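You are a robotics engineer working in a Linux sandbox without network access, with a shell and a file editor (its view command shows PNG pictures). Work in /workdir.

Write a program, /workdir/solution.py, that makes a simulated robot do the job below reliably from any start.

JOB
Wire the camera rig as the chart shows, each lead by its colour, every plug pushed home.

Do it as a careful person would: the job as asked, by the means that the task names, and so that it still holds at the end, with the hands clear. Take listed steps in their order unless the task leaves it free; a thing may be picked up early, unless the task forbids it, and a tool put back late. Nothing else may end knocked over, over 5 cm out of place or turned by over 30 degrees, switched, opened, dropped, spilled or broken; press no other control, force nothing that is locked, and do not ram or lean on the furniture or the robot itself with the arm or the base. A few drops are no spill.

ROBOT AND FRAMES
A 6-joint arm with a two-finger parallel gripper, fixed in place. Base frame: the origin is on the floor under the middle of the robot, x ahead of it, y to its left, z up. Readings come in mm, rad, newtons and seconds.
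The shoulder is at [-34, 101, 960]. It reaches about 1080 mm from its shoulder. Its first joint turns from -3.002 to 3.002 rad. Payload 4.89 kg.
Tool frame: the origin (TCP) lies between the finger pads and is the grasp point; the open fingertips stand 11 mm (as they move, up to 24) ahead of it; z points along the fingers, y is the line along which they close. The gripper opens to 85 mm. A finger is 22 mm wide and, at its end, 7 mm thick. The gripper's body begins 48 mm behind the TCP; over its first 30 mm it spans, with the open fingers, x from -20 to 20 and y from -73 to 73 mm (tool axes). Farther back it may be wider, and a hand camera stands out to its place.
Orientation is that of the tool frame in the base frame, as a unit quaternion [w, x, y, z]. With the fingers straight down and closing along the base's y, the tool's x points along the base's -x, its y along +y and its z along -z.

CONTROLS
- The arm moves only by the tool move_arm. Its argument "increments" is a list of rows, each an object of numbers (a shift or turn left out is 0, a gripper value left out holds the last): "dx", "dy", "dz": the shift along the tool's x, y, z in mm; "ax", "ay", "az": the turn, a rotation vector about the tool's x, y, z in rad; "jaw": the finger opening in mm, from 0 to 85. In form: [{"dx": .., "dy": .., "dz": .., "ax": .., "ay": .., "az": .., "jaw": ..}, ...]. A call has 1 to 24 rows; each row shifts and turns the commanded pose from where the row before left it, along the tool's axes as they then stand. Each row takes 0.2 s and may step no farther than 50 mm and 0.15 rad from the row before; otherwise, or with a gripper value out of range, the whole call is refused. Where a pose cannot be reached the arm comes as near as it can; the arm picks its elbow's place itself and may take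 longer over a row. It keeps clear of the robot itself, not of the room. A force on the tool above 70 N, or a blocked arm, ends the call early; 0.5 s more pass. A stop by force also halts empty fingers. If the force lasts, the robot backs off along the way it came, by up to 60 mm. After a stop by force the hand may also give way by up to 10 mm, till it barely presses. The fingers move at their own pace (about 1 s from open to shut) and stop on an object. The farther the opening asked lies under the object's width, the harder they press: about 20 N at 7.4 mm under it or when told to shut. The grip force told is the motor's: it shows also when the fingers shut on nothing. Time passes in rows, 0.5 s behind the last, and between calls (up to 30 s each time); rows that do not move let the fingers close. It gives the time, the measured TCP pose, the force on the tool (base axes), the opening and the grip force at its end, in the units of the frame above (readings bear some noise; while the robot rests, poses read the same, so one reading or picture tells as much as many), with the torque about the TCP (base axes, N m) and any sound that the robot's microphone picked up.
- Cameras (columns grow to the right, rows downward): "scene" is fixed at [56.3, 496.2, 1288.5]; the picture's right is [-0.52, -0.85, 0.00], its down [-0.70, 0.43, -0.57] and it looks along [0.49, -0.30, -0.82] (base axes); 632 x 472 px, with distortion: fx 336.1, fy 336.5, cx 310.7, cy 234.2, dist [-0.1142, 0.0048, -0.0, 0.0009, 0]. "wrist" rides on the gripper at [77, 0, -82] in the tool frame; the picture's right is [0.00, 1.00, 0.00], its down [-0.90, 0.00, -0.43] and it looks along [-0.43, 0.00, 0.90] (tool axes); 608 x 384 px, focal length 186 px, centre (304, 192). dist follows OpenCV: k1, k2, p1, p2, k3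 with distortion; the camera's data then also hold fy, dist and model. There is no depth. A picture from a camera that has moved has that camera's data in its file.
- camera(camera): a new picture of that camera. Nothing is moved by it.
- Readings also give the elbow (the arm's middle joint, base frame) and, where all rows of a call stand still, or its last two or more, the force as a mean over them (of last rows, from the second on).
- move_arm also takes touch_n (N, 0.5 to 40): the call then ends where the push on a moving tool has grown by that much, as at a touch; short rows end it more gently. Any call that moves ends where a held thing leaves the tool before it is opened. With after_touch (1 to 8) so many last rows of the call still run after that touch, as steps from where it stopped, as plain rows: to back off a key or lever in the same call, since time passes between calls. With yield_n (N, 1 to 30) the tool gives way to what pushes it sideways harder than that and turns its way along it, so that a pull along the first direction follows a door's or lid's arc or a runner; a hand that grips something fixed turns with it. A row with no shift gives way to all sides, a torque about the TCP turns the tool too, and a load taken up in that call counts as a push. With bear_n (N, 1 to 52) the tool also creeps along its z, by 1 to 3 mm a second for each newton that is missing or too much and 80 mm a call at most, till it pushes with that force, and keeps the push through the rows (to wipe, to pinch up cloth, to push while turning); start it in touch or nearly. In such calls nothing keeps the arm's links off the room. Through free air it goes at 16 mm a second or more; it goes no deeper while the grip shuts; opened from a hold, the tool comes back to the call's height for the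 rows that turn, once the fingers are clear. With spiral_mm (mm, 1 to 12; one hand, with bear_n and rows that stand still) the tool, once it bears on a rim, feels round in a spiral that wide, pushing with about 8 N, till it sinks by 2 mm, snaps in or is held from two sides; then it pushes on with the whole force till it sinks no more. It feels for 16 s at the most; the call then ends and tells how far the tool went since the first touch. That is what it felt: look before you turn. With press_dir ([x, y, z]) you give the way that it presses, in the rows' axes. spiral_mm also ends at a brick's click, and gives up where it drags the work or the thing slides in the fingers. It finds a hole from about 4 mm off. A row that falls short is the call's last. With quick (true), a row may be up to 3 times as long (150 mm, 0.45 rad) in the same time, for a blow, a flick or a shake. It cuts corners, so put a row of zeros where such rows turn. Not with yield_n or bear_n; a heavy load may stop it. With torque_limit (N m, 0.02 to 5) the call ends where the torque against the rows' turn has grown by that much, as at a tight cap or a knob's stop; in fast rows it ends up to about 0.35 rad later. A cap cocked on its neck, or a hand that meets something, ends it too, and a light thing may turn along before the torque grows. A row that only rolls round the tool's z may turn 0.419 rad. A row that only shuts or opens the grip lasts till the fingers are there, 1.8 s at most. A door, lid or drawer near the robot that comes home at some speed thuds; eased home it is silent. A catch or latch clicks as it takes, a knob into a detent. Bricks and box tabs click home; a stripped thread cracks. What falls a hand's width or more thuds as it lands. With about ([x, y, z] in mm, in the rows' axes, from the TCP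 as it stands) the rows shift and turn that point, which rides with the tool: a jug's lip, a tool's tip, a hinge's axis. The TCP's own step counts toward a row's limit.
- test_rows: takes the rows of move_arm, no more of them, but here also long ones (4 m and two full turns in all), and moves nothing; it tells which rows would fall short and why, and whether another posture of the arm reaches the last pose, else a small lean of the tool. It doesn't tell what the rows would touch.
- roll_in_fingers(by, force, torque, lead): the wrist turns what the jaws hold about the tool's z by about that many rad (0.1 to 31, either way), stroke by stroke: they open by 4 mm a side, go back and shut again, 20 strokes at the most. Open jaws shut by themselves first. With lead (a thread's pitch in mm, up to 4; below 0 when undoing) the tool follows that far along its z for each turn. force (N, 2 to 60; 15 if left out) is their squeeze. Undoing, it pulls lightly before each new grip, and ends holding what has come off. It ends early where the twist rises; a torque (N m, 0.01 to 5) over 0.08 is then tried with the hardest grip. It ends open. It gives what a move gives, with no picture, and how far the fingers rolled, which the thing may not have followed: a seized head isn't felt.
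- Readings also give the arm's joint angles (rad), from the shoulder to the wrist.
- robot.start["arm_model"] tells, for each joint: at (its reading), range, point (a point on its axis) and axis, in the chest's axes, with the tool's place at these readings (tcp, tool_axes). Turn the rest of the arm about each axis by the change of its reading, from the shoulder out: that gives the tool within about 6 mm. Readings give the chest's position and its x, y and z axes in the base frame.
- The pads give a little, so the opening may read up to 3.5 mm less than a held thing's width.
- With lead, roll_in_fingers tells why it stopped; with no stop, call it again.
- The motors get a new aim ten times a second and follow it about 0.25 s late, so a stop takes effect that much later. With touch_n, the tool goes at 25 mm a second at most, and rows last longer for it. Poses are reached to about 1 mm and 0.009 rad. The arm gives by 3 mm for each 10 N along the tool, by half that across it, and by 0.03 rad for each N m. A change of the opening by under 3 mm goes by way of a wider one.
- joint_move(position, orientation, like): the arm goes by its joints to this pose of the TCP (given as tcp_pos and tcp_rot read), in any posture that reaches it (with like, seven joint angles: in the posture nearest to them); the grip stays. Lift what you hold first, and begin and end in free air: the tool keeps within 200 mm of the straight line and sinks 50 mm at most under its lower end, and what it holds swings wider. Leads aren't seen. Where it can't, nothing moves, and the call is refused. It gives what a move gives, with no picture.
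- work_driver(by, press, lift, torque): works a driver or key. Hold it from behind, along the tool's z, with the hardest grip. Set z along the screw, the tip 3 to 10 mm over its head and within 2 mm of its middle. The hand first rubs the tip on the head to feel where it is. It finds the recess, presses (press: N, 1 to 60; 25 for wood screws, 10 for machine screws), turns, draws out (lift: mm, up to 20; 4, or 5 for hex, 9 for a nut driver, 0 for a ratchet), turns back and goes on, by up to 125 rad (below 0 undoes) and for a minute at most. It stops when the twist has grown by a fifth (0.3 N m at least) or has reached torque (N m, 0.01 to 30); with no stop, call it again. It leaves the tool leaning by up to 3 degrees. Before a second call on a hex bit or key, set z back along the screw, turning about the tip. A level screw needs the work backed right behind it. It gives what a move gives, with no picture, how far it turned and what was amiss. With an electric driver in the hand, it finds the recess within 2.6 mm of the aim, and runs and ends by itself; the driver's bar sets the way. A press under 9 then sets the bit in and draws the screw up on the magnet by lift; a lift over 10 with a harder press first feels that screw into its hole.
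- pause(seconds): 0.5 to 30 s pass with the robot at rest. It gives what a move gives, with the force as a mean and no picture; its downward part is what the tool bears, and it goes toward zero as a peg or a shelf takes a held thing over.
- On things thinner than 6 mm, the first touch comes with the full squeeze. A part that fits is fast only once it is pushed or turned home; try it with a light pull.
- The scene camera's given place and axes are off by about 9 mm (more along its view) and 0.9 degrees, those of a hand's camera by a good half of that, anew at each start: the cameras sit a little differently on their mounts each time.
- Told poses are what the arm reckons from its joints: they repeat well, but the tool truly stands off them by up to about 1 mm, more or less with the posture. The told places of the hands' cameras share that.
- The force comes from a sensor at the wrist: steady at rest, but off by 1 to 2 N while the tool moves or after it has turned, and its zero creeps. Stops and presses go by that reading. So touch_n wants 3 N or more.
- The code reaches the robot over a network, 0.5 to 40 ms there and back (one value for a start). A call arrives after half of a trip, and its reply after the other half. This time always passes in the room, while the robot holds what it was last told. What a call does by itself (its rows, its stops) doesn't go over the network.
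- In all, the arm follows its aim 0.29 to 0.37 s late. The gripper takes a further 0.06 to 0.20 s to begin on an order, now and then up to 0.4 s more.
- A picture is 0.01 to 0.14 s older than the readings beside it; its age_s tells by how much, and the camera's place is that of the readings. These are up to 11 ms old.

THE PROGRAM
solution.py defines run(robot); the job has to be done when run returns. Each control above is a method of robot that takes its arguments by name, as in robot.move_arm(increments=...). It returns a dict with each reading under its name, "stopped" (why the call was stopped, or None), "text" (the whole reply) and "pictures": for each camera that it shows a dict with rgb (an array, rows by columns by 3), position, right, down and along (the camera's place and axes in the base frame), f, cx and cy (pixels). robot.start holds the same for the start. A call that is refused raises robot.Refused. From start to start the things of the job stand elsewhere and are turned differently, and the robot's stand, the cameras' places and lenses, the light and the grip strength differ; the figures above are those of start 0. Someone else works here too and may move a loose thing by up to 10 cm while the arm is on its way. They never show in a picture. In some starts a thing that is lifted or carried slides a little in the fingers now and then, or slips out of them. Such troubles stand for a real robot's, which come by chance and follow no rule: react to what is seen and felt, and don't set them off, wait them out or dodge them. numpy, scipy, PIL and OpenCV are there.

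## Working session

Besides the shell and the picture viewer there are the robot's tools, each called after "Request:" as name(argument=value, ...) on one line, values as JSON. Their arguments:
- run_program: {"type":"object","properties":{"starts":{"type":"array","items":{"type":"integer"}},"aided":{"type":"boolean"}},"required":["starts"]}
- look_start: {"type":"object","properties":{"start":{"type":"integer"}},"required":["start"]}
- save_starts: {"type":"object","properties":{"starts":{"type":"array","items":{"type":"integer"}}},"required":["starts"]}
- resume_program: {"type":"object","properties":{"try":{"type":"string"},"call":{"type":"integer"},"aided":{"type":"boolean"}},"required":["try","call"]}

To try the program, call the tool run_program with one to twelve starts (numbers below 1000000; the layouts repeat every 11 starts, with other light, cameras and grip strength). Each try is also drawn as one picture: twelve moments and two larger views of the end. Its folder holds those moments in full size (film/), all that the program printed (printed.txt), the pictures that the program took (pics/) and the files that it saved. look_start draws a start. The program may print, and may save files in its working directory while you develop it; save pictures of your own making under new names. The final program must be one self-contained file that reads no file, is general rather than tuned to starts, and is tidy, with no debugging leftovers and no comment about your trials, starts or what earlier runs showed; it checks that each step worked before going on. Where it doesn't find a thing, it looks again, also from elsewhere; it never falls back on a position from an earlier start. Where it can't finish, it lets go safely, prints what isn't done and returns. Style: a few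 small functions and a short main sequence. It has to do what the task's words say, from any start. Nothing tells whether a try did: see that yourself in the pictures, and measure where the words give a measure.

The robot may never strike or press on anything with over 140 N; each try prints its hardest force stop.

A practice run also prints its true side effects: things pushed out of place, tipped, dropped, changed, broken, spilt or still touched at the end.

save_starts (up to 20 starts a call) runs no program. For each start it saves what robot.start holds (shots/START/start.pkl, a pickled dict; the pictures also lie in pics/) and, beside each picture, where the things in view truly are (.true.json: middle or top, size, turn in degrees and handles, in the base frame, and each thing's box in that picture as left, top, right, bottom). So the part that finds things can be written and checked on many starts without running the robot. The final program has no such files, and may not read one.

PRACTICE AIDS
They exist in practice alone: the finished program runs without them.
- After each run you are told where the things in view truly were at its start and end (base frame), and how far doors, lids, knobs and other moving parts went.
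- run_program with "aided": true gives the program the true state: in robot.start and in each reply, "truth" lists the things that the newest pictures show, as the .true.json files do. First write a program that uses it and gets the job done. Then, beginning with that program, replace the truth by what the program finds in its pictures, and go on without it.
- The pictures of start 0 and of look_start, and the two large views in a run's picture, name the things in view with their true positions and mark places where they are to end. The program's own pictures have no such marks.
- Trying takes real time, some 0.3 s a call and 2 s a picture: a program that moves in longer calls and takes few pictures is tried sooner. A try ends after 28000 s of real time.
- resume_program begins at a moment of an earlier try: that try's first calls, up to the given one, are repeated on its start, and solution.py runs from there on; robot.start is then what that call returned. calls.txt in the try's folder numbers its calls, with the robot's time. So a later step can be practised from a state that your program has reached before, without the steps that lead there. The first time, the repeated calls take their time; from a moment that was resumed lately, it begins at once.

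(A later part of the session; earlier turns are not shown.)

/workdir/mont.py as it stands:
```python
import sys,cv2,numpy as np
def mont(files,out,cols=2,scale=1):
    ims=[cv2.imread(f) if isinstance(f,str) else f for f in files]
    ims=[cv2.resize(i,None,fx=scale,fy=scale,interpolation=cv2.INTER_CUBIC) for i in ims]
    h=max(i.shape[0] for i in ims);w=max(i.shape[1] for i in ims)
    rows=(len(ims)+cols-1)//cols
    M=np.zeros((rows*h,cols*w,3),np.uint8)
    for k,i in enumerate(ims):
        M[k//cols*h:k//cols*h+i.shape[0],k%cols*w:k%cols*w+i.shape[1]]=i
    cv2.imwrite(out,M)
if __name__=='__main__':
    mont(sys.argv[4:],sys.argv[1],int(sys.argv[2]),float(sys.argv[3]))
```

View /workdir/v/a.png

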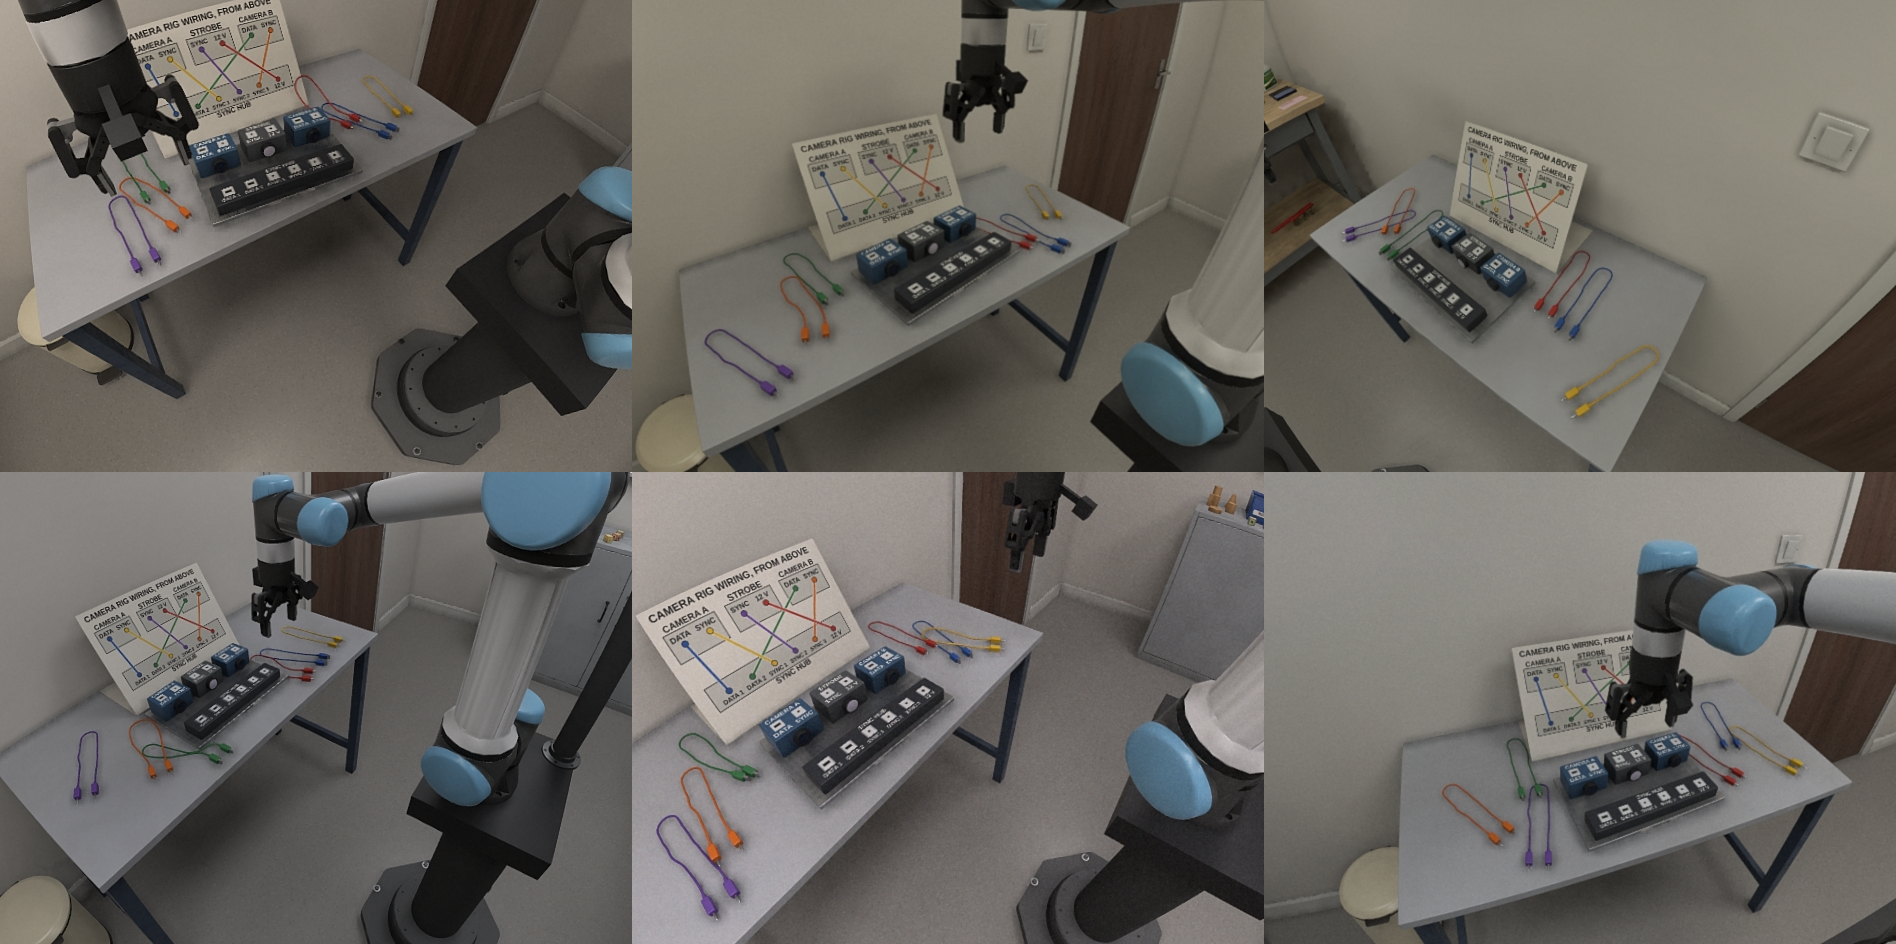

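View /workdir/v/b.png

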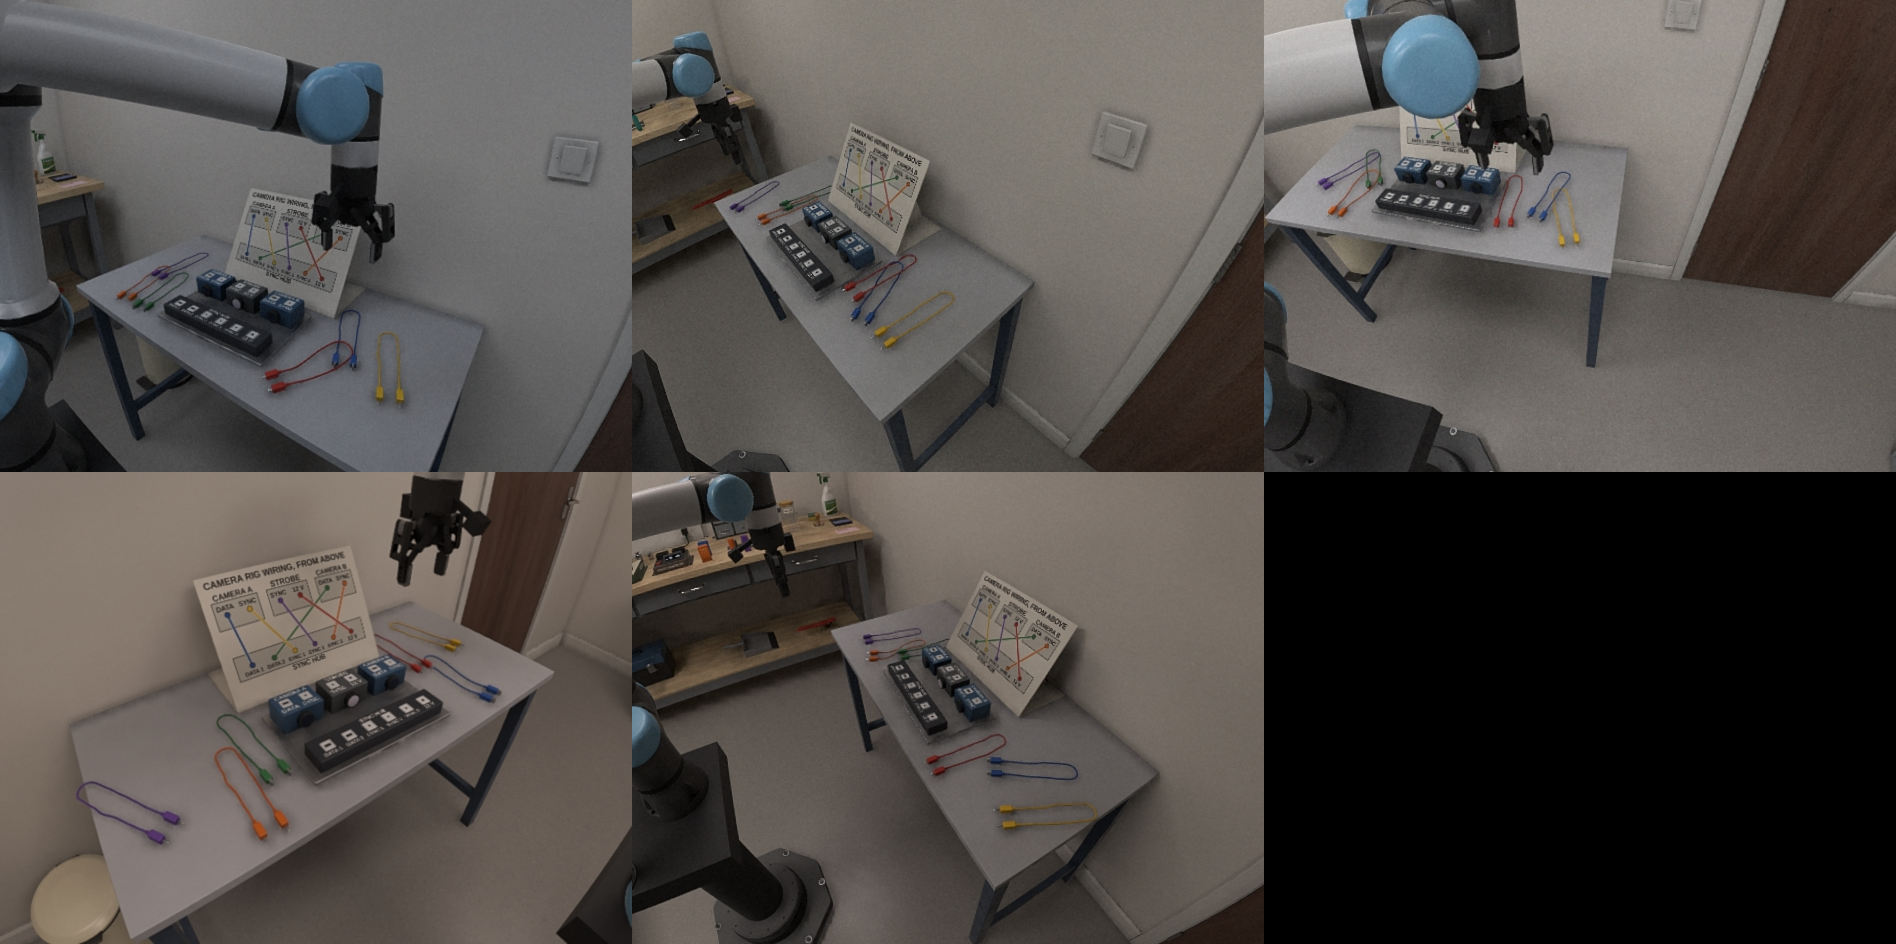

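View /workdir/v/c.png

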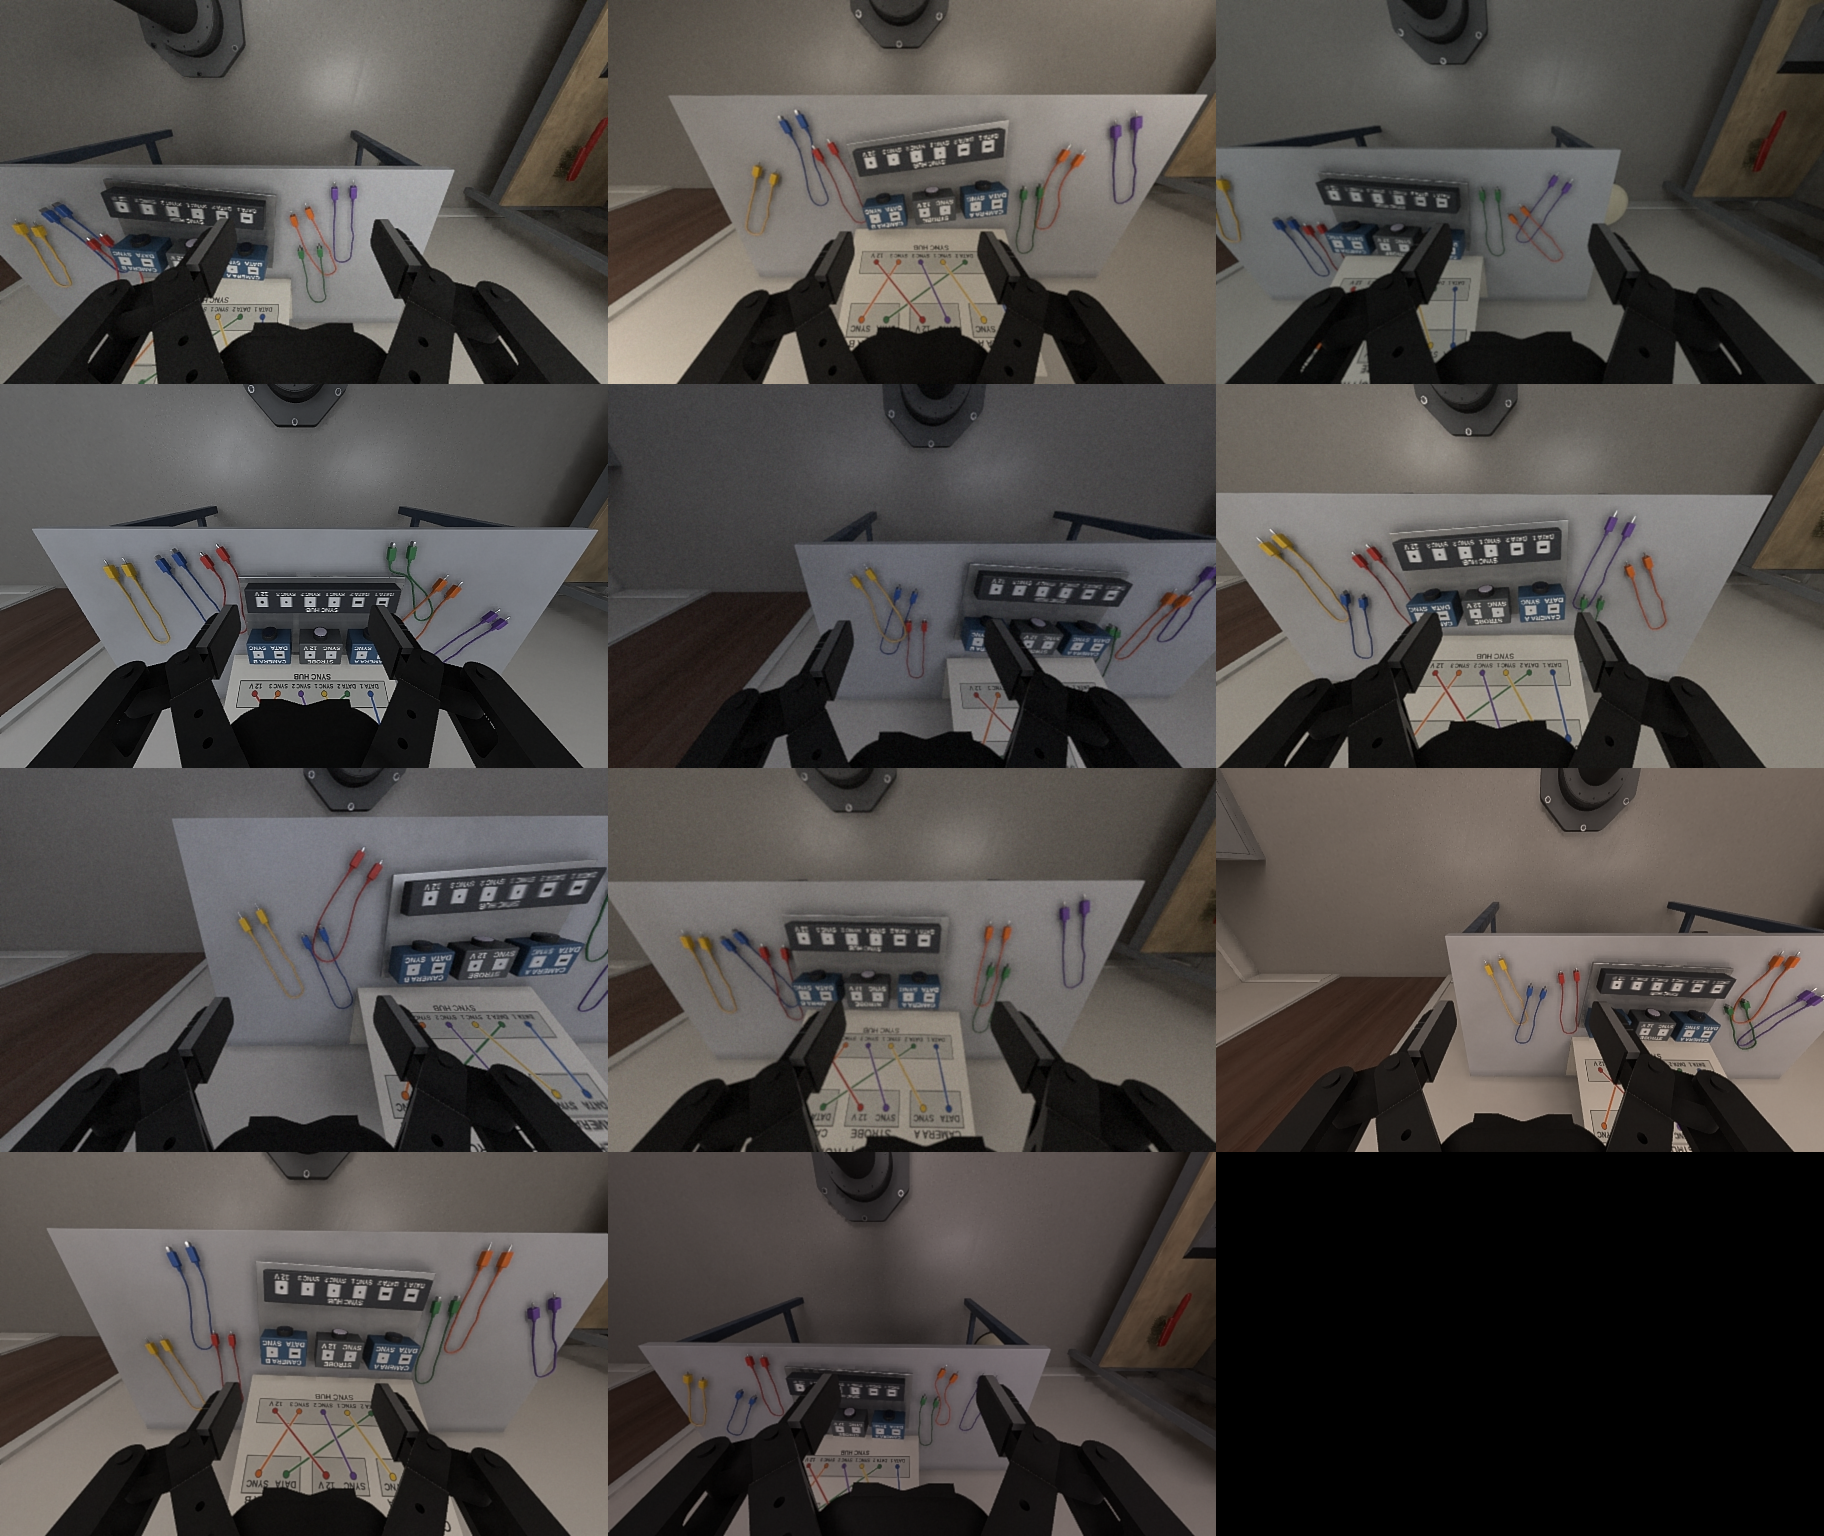

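```bash
cd /workdir; cat > base.py <<'E'
import numpy as np, cv2, pickle
from scipy.spatial.transform import Rotation as Rot
def rot_of(q): return Rot.from_quat([q[1],q[2],q[3],q[0]]).as_matrix()
DOWN=np.diag([-1.,1.,-1.])
def Rz(a): return Rot.from_rotvec([0,0,a]).as_matrix()
def Ry(a): return Rot.from_rotvec([0,a,0]).as_matrix()
def Rx(a): return Rot.from_rotvec([a,0,0]).as_matrix()
class Arm:
    def __init__(s,robot):
        s.robot=robot; s.take(robot.start); s.log=[]
    def take(s,r):
        s.r=r; s.p=np.array(r['tcp_pos'],float); s.R=rot_of(r['tcp_rot']); return r
    def rows(s,p,R,step=40,turn=0.12,p0=None,R0=None):
        p0=s.p if p0 is None else p0; R0=s.R if R0 is None else R0
        w=Rot.from_matrix(R0.T@R).as_rotvec(); d=np.array(p,float)-p0
        n=max(1,int(np.ceil(max(np.linalg.norm(d)/step,np.linalg.norm(w)/turn))))
        out=[]
        for k in range(n):
            Rk=R0@Rot.from_rotvec(w*k/n).as_matrix(); t=Rk.T@d/n
            out.append(dict(zip(('dx','dy','dz','ax','ay','az'),map(float,[*t,*(w/n)]))))
        return out
    def go(s,p,R=None,jaw=None,step=40,turn=0.12,**kw):
        R=s.R if R is None else R
        rows=s.rows(p,R,step,turn)
        if jaw is not None: rows[0]['jaw']=jaw
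        for i in range(0,len(rows),24):
            r=s.take(s.robot.move_arm(increments=rows[i:i+24],**kw))
            if r['stopped']: print('stopped',r['stopped']); break
        return r
    def shot(s,cam='wrist',tag=''):
        r=s.robot.camera(camera=cam); pic=r['pictures'][cam]
        s.log.append(dict(tag=tag,pic=pic,p=s.p,R=s.R,truth=r.get('truth'),width=s.r['width']))
        return pic
    def save(s): pickle.dump(s.log,open('log.pkl','wb'))
E
cat > e1.py <<'E'
def run(robot):
    a=Arm(robot)
    print(robot.start['truth'])
    r=a.go([640,100,1050],DOWN); print(r.keys(), r['pictures'].keys()); print(r['text'])
    r=robot.camera(camera='wrist'); print(r.keys()); print(r['text'])
    a.shot()
    for p in [(600,100,900),(580,180,830),(580,100,830),(580,20,830),(660,180,860),(660,100,860),(660,20,860),(660,100,960)]:
        r=a.go(p,DOWN); print(p,a.p,r['clock']); a.shot(tag='rig')
    a.go([600,100,1000],Ry(-0.5)@DOWN); a.shot(tag='chart');a.shot('scene')
    a.go([600,100,1000],DOWN)
    for p in [(520,524,790),(585,430,790),(680,365,790),(680,365,900),(515,-196,900),(515,-196,790),(570,-110,790),(628,-296,790)]:
        r=a.go(p,DOWN); print(p,a.p,r['clock']); a.shot(tag='plug')
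    a.go([600,-100,1000],DOWN)
    a.save()
E
cat base.py e1.py > solution.py
```

```text
(no output)
```

Request:
run_program(starts=[1], aided=true)

```text
start 1: the program ran to its end; ended at 35 s after 40 calls; force stops 0; side effects: none; picture: runs/003_start1/film.png
truly, at the start (base frame, mm): blue lead middle [631.0, -186.0, 743.0]; blue plug middle [519.0, -215.0, 747.0], turned -133.0 degrees; blue plug middle [507.0, -177.0, 747.0], turned 126.0 degrees; green lead middle [798.0, 385.0, 743.0]; green plug middle [683.0, 345.0, 747.0], turned 80.0 degrees; green plug middle [676.0, 384.0, 747.0], turned 21.0 degrees; yellow lead middle [735.0, -357.0, 743.0]; yellow plug middle [618.0, -314.0, 747.0], turned -49.0 degrees; yellow plug middle [638.0, -279.0, 747.0], turned -60.0 degrees; purple lead middle [628.0, 579.0, 743.0]; purple plug middle [527.0, 506.0, 747.0], turned 6.0 degrees; purple plug middle [509.0, 542.0, 747.0], turned -4.0 degrees; orange lead middle [706.0, 424.0, 743.0]; orange plug middle [580.0, 411.0, 747.0], turned -156.0 degrees; orange plug middle [592.0, 450.0, 747.0], turned -15.0 degrees; red lead middle [687.0, -105.0, 743.0]
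truly, at the end (base frame, mm): blue lead middle [631.0, -186.0, 743.0]; blue plug middle [519.0, -215.0, 747.0], turned -133.0 degrees; blue plug middle [507.0, -177.0, 747.0], turned 126.0 degrees; green lead middle [798.0, 385.0, 743.0]; green plug middle [683.0, 345.0, 747.0], turned 80.0 degrees; green plug middle [676.0, 384.0, 747.0], turned 21.0 degrees; yellow lead middle [735.0, -357.0, 743.0]; yellow plug middle [618.0, -314.0, 747.0], turned -49.0 degrees; yellow plug middle [638.0, -279.0, 747.0], turned -60.0 degrees; purple lead middle [628.0, 579.0, 743.0]; purple plug middle [527.0, 506.0, 747.0], turned 6.0 degrees; purple plug middle [509.0, 542.0, 747.0], turned -4.0 degrees; orange lead middle [706.0, 424.0, 743.0]; orange plug middle [580.0, 411.0, 747.0], turned -156.0 degrees; orange plug middle [592.0, 450.0, 747.0], turned -15.0 degrees; red lead middle [687.0, -105.0, 743.0]
0.0, 754.0]}, {'name': 'purple lead', 'centre': [628.0, 579.0, 743.0], 'corners': [[530.0, 552.0, 747.0], [548.0, 517.0, 747.0], [712.0, 605.0, 742.0], [694.0, 630.0, 742.0]], 'top_z': 747.0}, {'name': 'purple plug', 'centre': [527.0, 506.0, 747.0], 'size': [14.0, 14.0, 51.0], 'yaw': 6.0, 'tilt': 90, 'foot_top_z': [740.0, 754.0]}, {'name': 'purple plug', 'centre': [509.0, 542.0, 747.0], 'size': [14.0, 14.0, 51.0], 'yaw': -4.0, 'tilt': 90, 'foot_top_z': [740.0, 754.0]}, {'name': 'orange lead', 'centre': [706.0, 424.0, 743.0], 'corners': [[614.0, 443.0, 747.0], [602.0, 404.0, 747.0], [792.0, 417.0, 742.0], [788.0, 447.0, 742.0]], 'top_z': 747.0}, {'name': 'orange plug', 'centre': [580.0, 411.0, 747.0], 'size': [14.0, 14.0, 51.0], 'yaw': -156.0, 'tilt': 90, 'foot_top_z': [740.0, 754.0]}, {'name': 'orange plug', 'centre': [592.0, 450.0, 747.0], 'size': [14.0, 14.0, 51.0], 'yaw':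 -15.0, 'tilt': 90, 'foot_top_z': [740.0, 754.0]}, {'name': 'red lead', 'centre': [687.0, -105.0, 743.0], 'corners': [[585.0, -114.0, 747.0], [600.0, -151.0, 747.0], [771.0, -98.0, 742.0], [767.0, -67.0, 742.0]], 'top_z': 747.0}]
dict_keys(['stopped', 'text', 'clock', 'tcp_pos', 'tcp_rot', 'force', 'ft_torque', 'width', 'grasp_force', 'joint angles', 'elbow', "joints allow a turn about the tool's z of", 'chest position', 'chest axes', 'truth', 'pictures']) dict_keys([])
clock: 1.3
tcp_pos: [640.1, 100.0, 1049.4]
tcp_rot: [0.0, 0.0, 1.0, -0.002]
force: [0.8, -0.1, 0.2]
ft_torque: [0.02, 0.1, 0.01]
width: 85.2
grasp_force: 0.0
joint angles: [-0.058, 0.215, 0.0, 1.573, 1.785, 1.574, -0.058]
elbow: [151.0, 2.0, 1375.1]
joints allow a turn about the tool's z of: [2.967, -2.967]
chest position: [0.2, 0.1, 960.0]
chest axes: [[1.0, 0.0, 0.0], [0.0, 1.0, 0.0], [0.0, 0.0, 1.0]]
dict_keys(['stopped', 'text', 'taken', 'truth', 'pictures'])
taken
(600, 100, 900) [600.3 100.1 900.9] 2.8
(580, 180, 830) [579.7 179.9 829.3] 4.1
(580, 100, 830) [579.8  99.6 830. ] 5.2
(580, 20, 830) [579.9  19.8 830.1] 6.3
(660, 180, 860) [659.6 181.  860.5] 8.1
(660, 100, 860) [660.3  99.5 859.8] 9.4
(660, 20, 860) [659.8  20.4 860.3] 10.5
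(660, 100, 960) [659.8 100.7 960.5] 12.0
(520, 524, 790) [517.  524.3 790.9] 18.6
(585, 430, 790) [585.4 429.4 790.1] 20.0
(680, 365, 790) [680.3 365.8 790.4] 21.5
(680, 365, 900) [680.  364.8 900.1] 22.8
(515, -196, 900) [ 516.6 -196.3  897.4] 26.5
(515, -196, 790) [ 514.5 -195.8  790.2] 27.8
(570, -110, 790) [ 570.4 -110.4  789.4] 29.1
(628, -296, 790) [ 628.  -295.5  790. ] 31.7
```

```bash
cd /workdir; ls runs/003_start1 runs/003_start1/pics; cat runs/003_start1/calls.txt | head -12; python3 mont.py v/a.png 3 1 $(ls runs/003_start1/pics/*wrist.png | sed -n 2,11p);  python3 mont.py v/b.png 3 1 $(ls runs/003_start1/pics/*wrist.png | sed -n 12,21p)
```

```text
runs/003_start1:
calls.txt
film
film.png
log.pkl
pics
printed.txt
solution.py

runs/003_start1/pics:
000_scene.json
000_scene.png
000_wrist.json
000_wrist.png
002_wrist.json
002_wrist.png
003_wrist.json
003_wrist.png
005_wrist.json
005_wrist.png
007_wrist.json
007_wrist.png
010_wrist.json
010_wrist.png
012_wrist.json
012_wrist.png
014_wrist.json
014_wrist.png
016_wrist.json
016_wrist.png
019_wrist.json
019_wrist.png
021_wrist.json
021_wrist.png
023_wrist.json
023_wrist.png
024_scene.json
024_scene.png
027_wrist.json
027_wrist.png
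030_wrist.json
030_wrist.png
032_wrist.json
032_wrist.png
034_wrist.json
034_wrist.png
037_wrist.json
037_wrist.png
039_wrist.json
039_wrist.png
041_wrist.json
041_wrist.png
044_wrist.json
044_wrist.png
1 1.3 s move_arm
2 1.3 s camera
3 1.3 s camera
4 2.8 s move_arm
5 2.8 s camera
6 4.1 s move_arm
7 4.1 s camera
8 5.2 s move_arm
9 5.2 s camera
10 6.3 s move_arm
11 6.3 s camera
12 8.1 s move_arm
```

View /workdir/v/a.png

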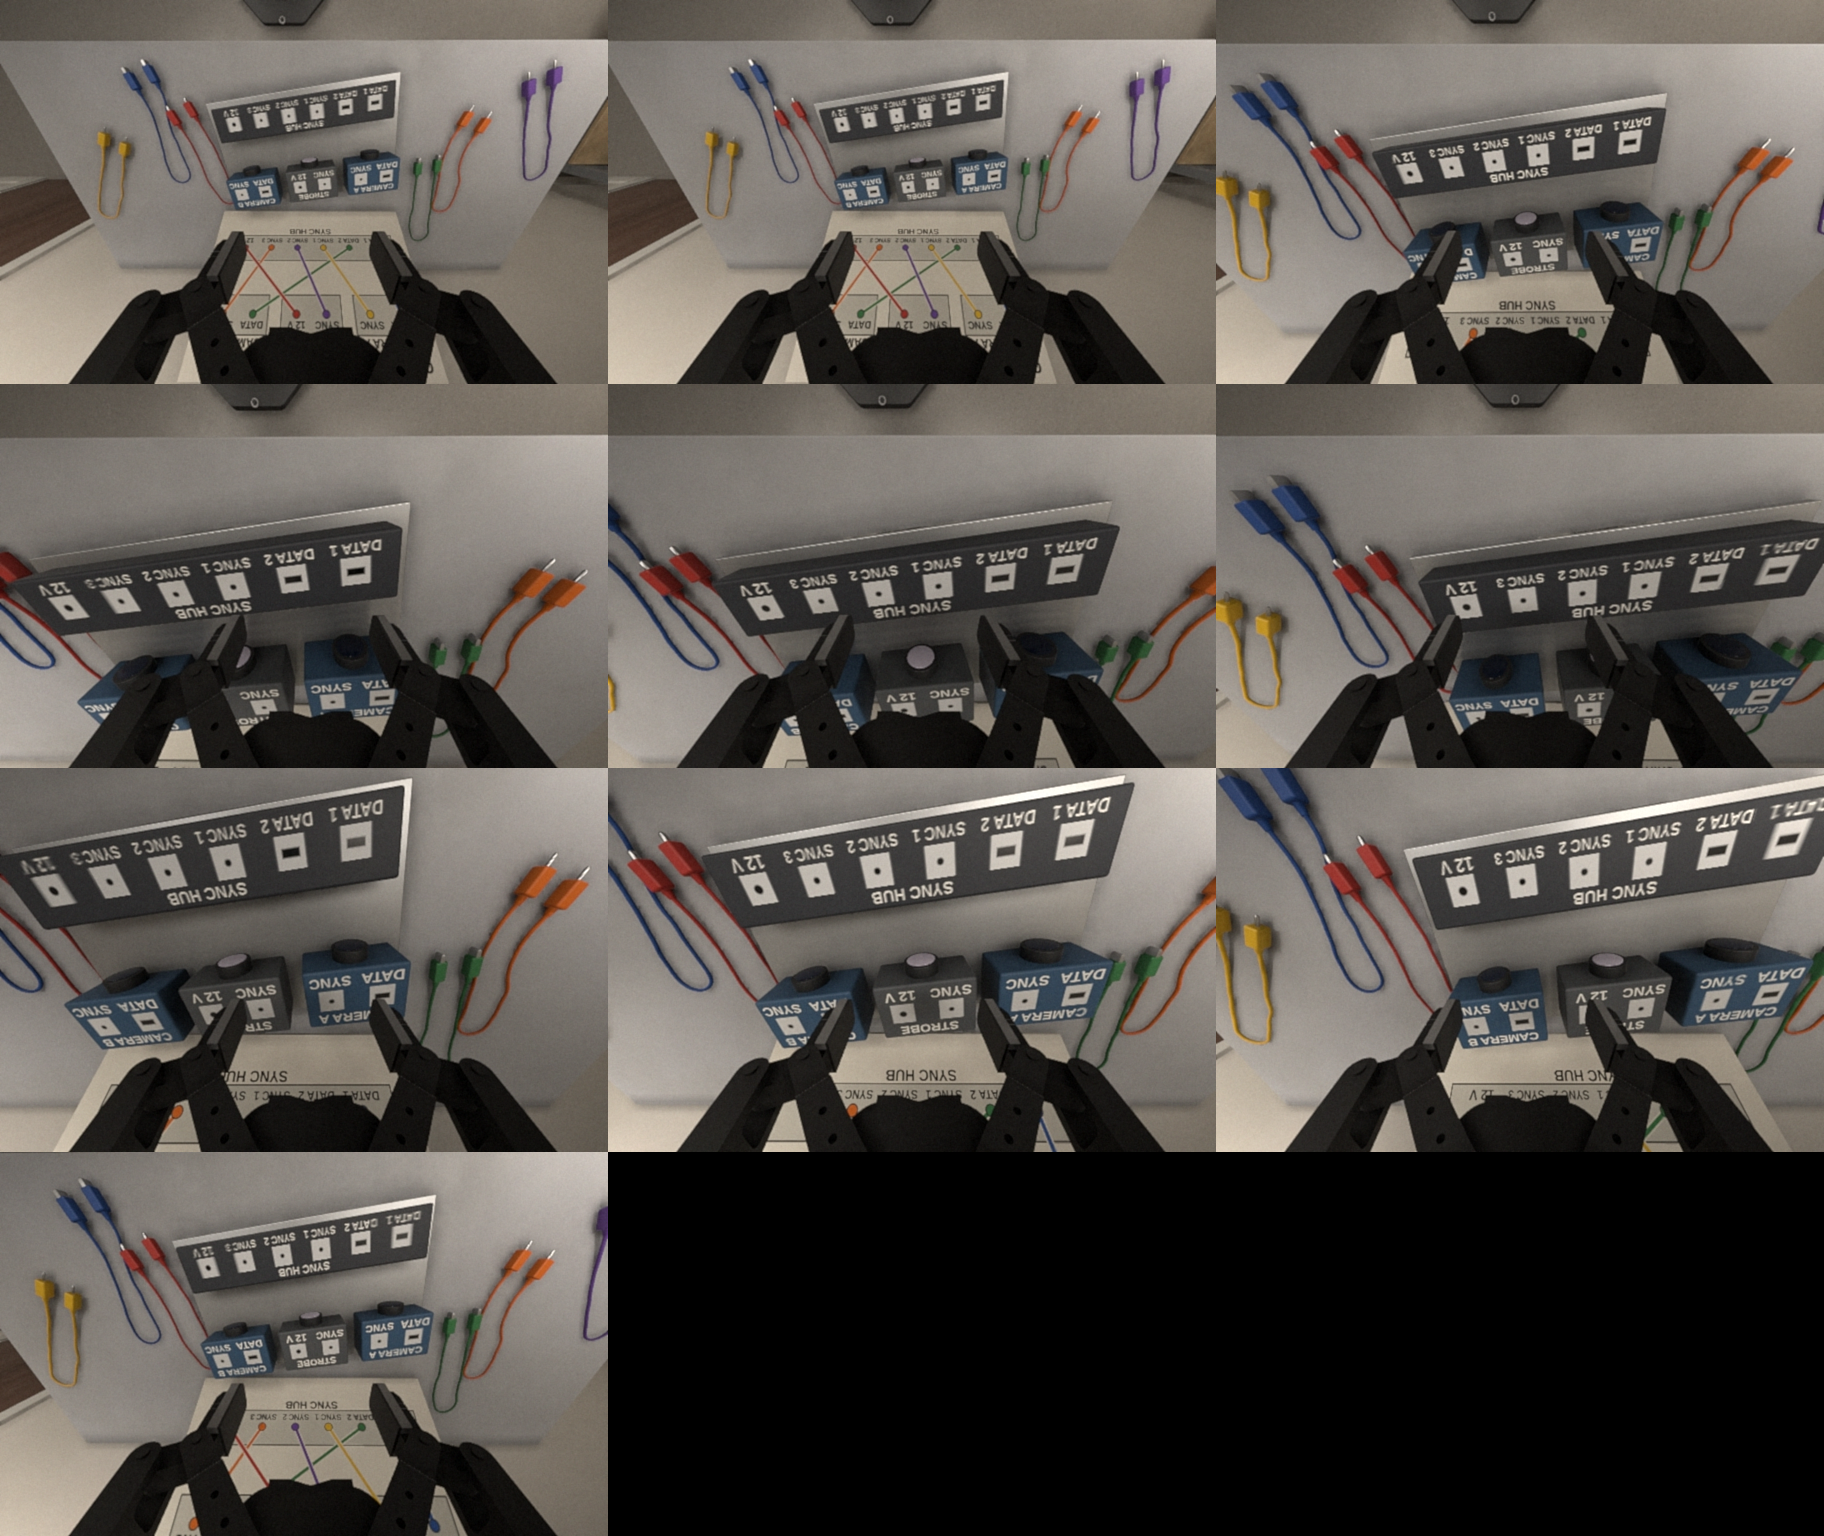

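View /workdir/v/b.png

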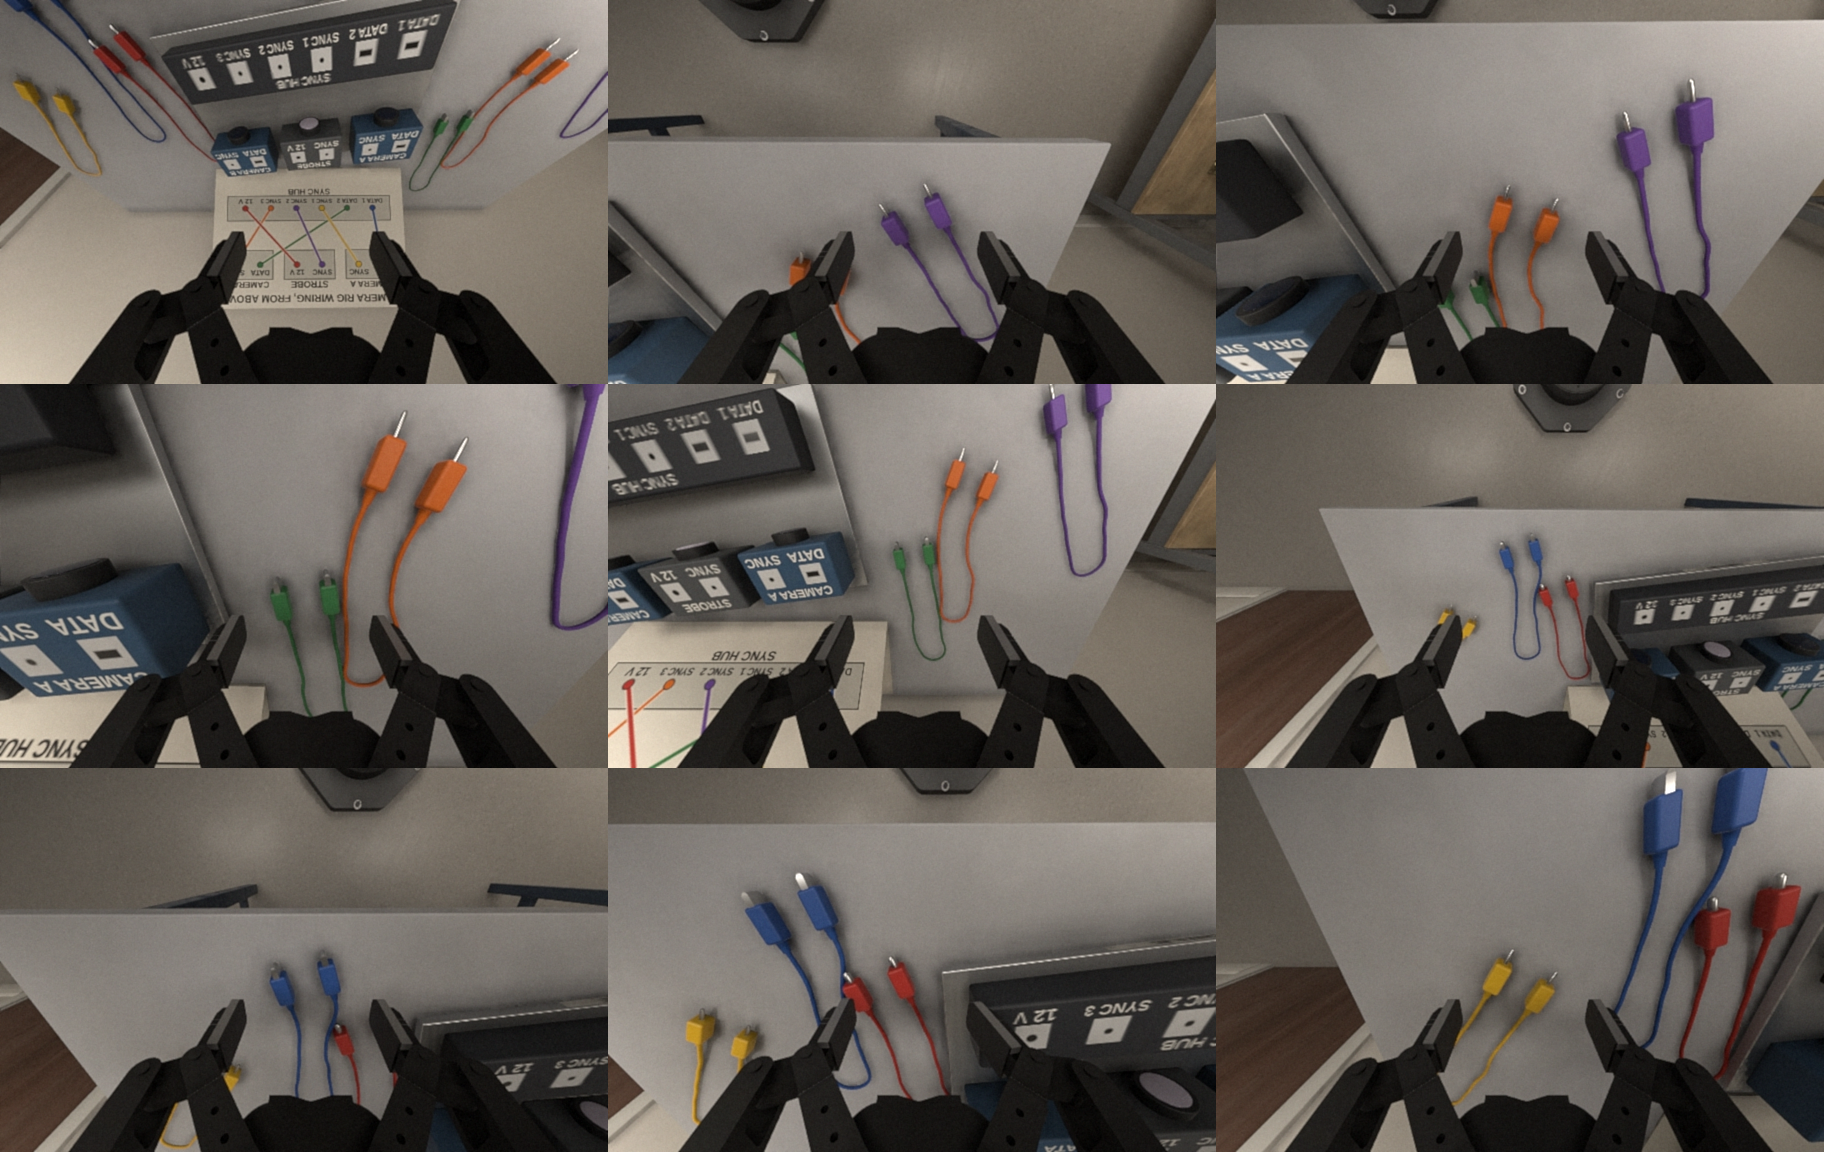

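```bash
cd /workdir; cat > z.py <<'E'
import cv2,sys,numpy as np
from mont import mont
def crop(f,x0,y0,x1,y1,s):
    im=cv2.imread(f)[y0:y1,x0:x1]
    return cv2.resize(im,None,fx=s,fy=s,interpolation=cv2.INTER_CUBIC)
if __name__=='__main__':
    d='runs/003_start1/pics/'
    mont([crop(d+'044_wrist.png',390,0,608,200,3),crop(d+'041_wrist.png',110,90,330,270,3),crop(d+'032_wrist.png',250,10,480,250,3),crop(d+'039_wrist.png',240,160,400,300,4),crop(d+'014_wrist.png',200,0,420,130,3),crop(d+'030_wrist.png',380,60,520,200,4)],'v/a.png',3)
E
python3 z.py
```

```text
(no output)
```

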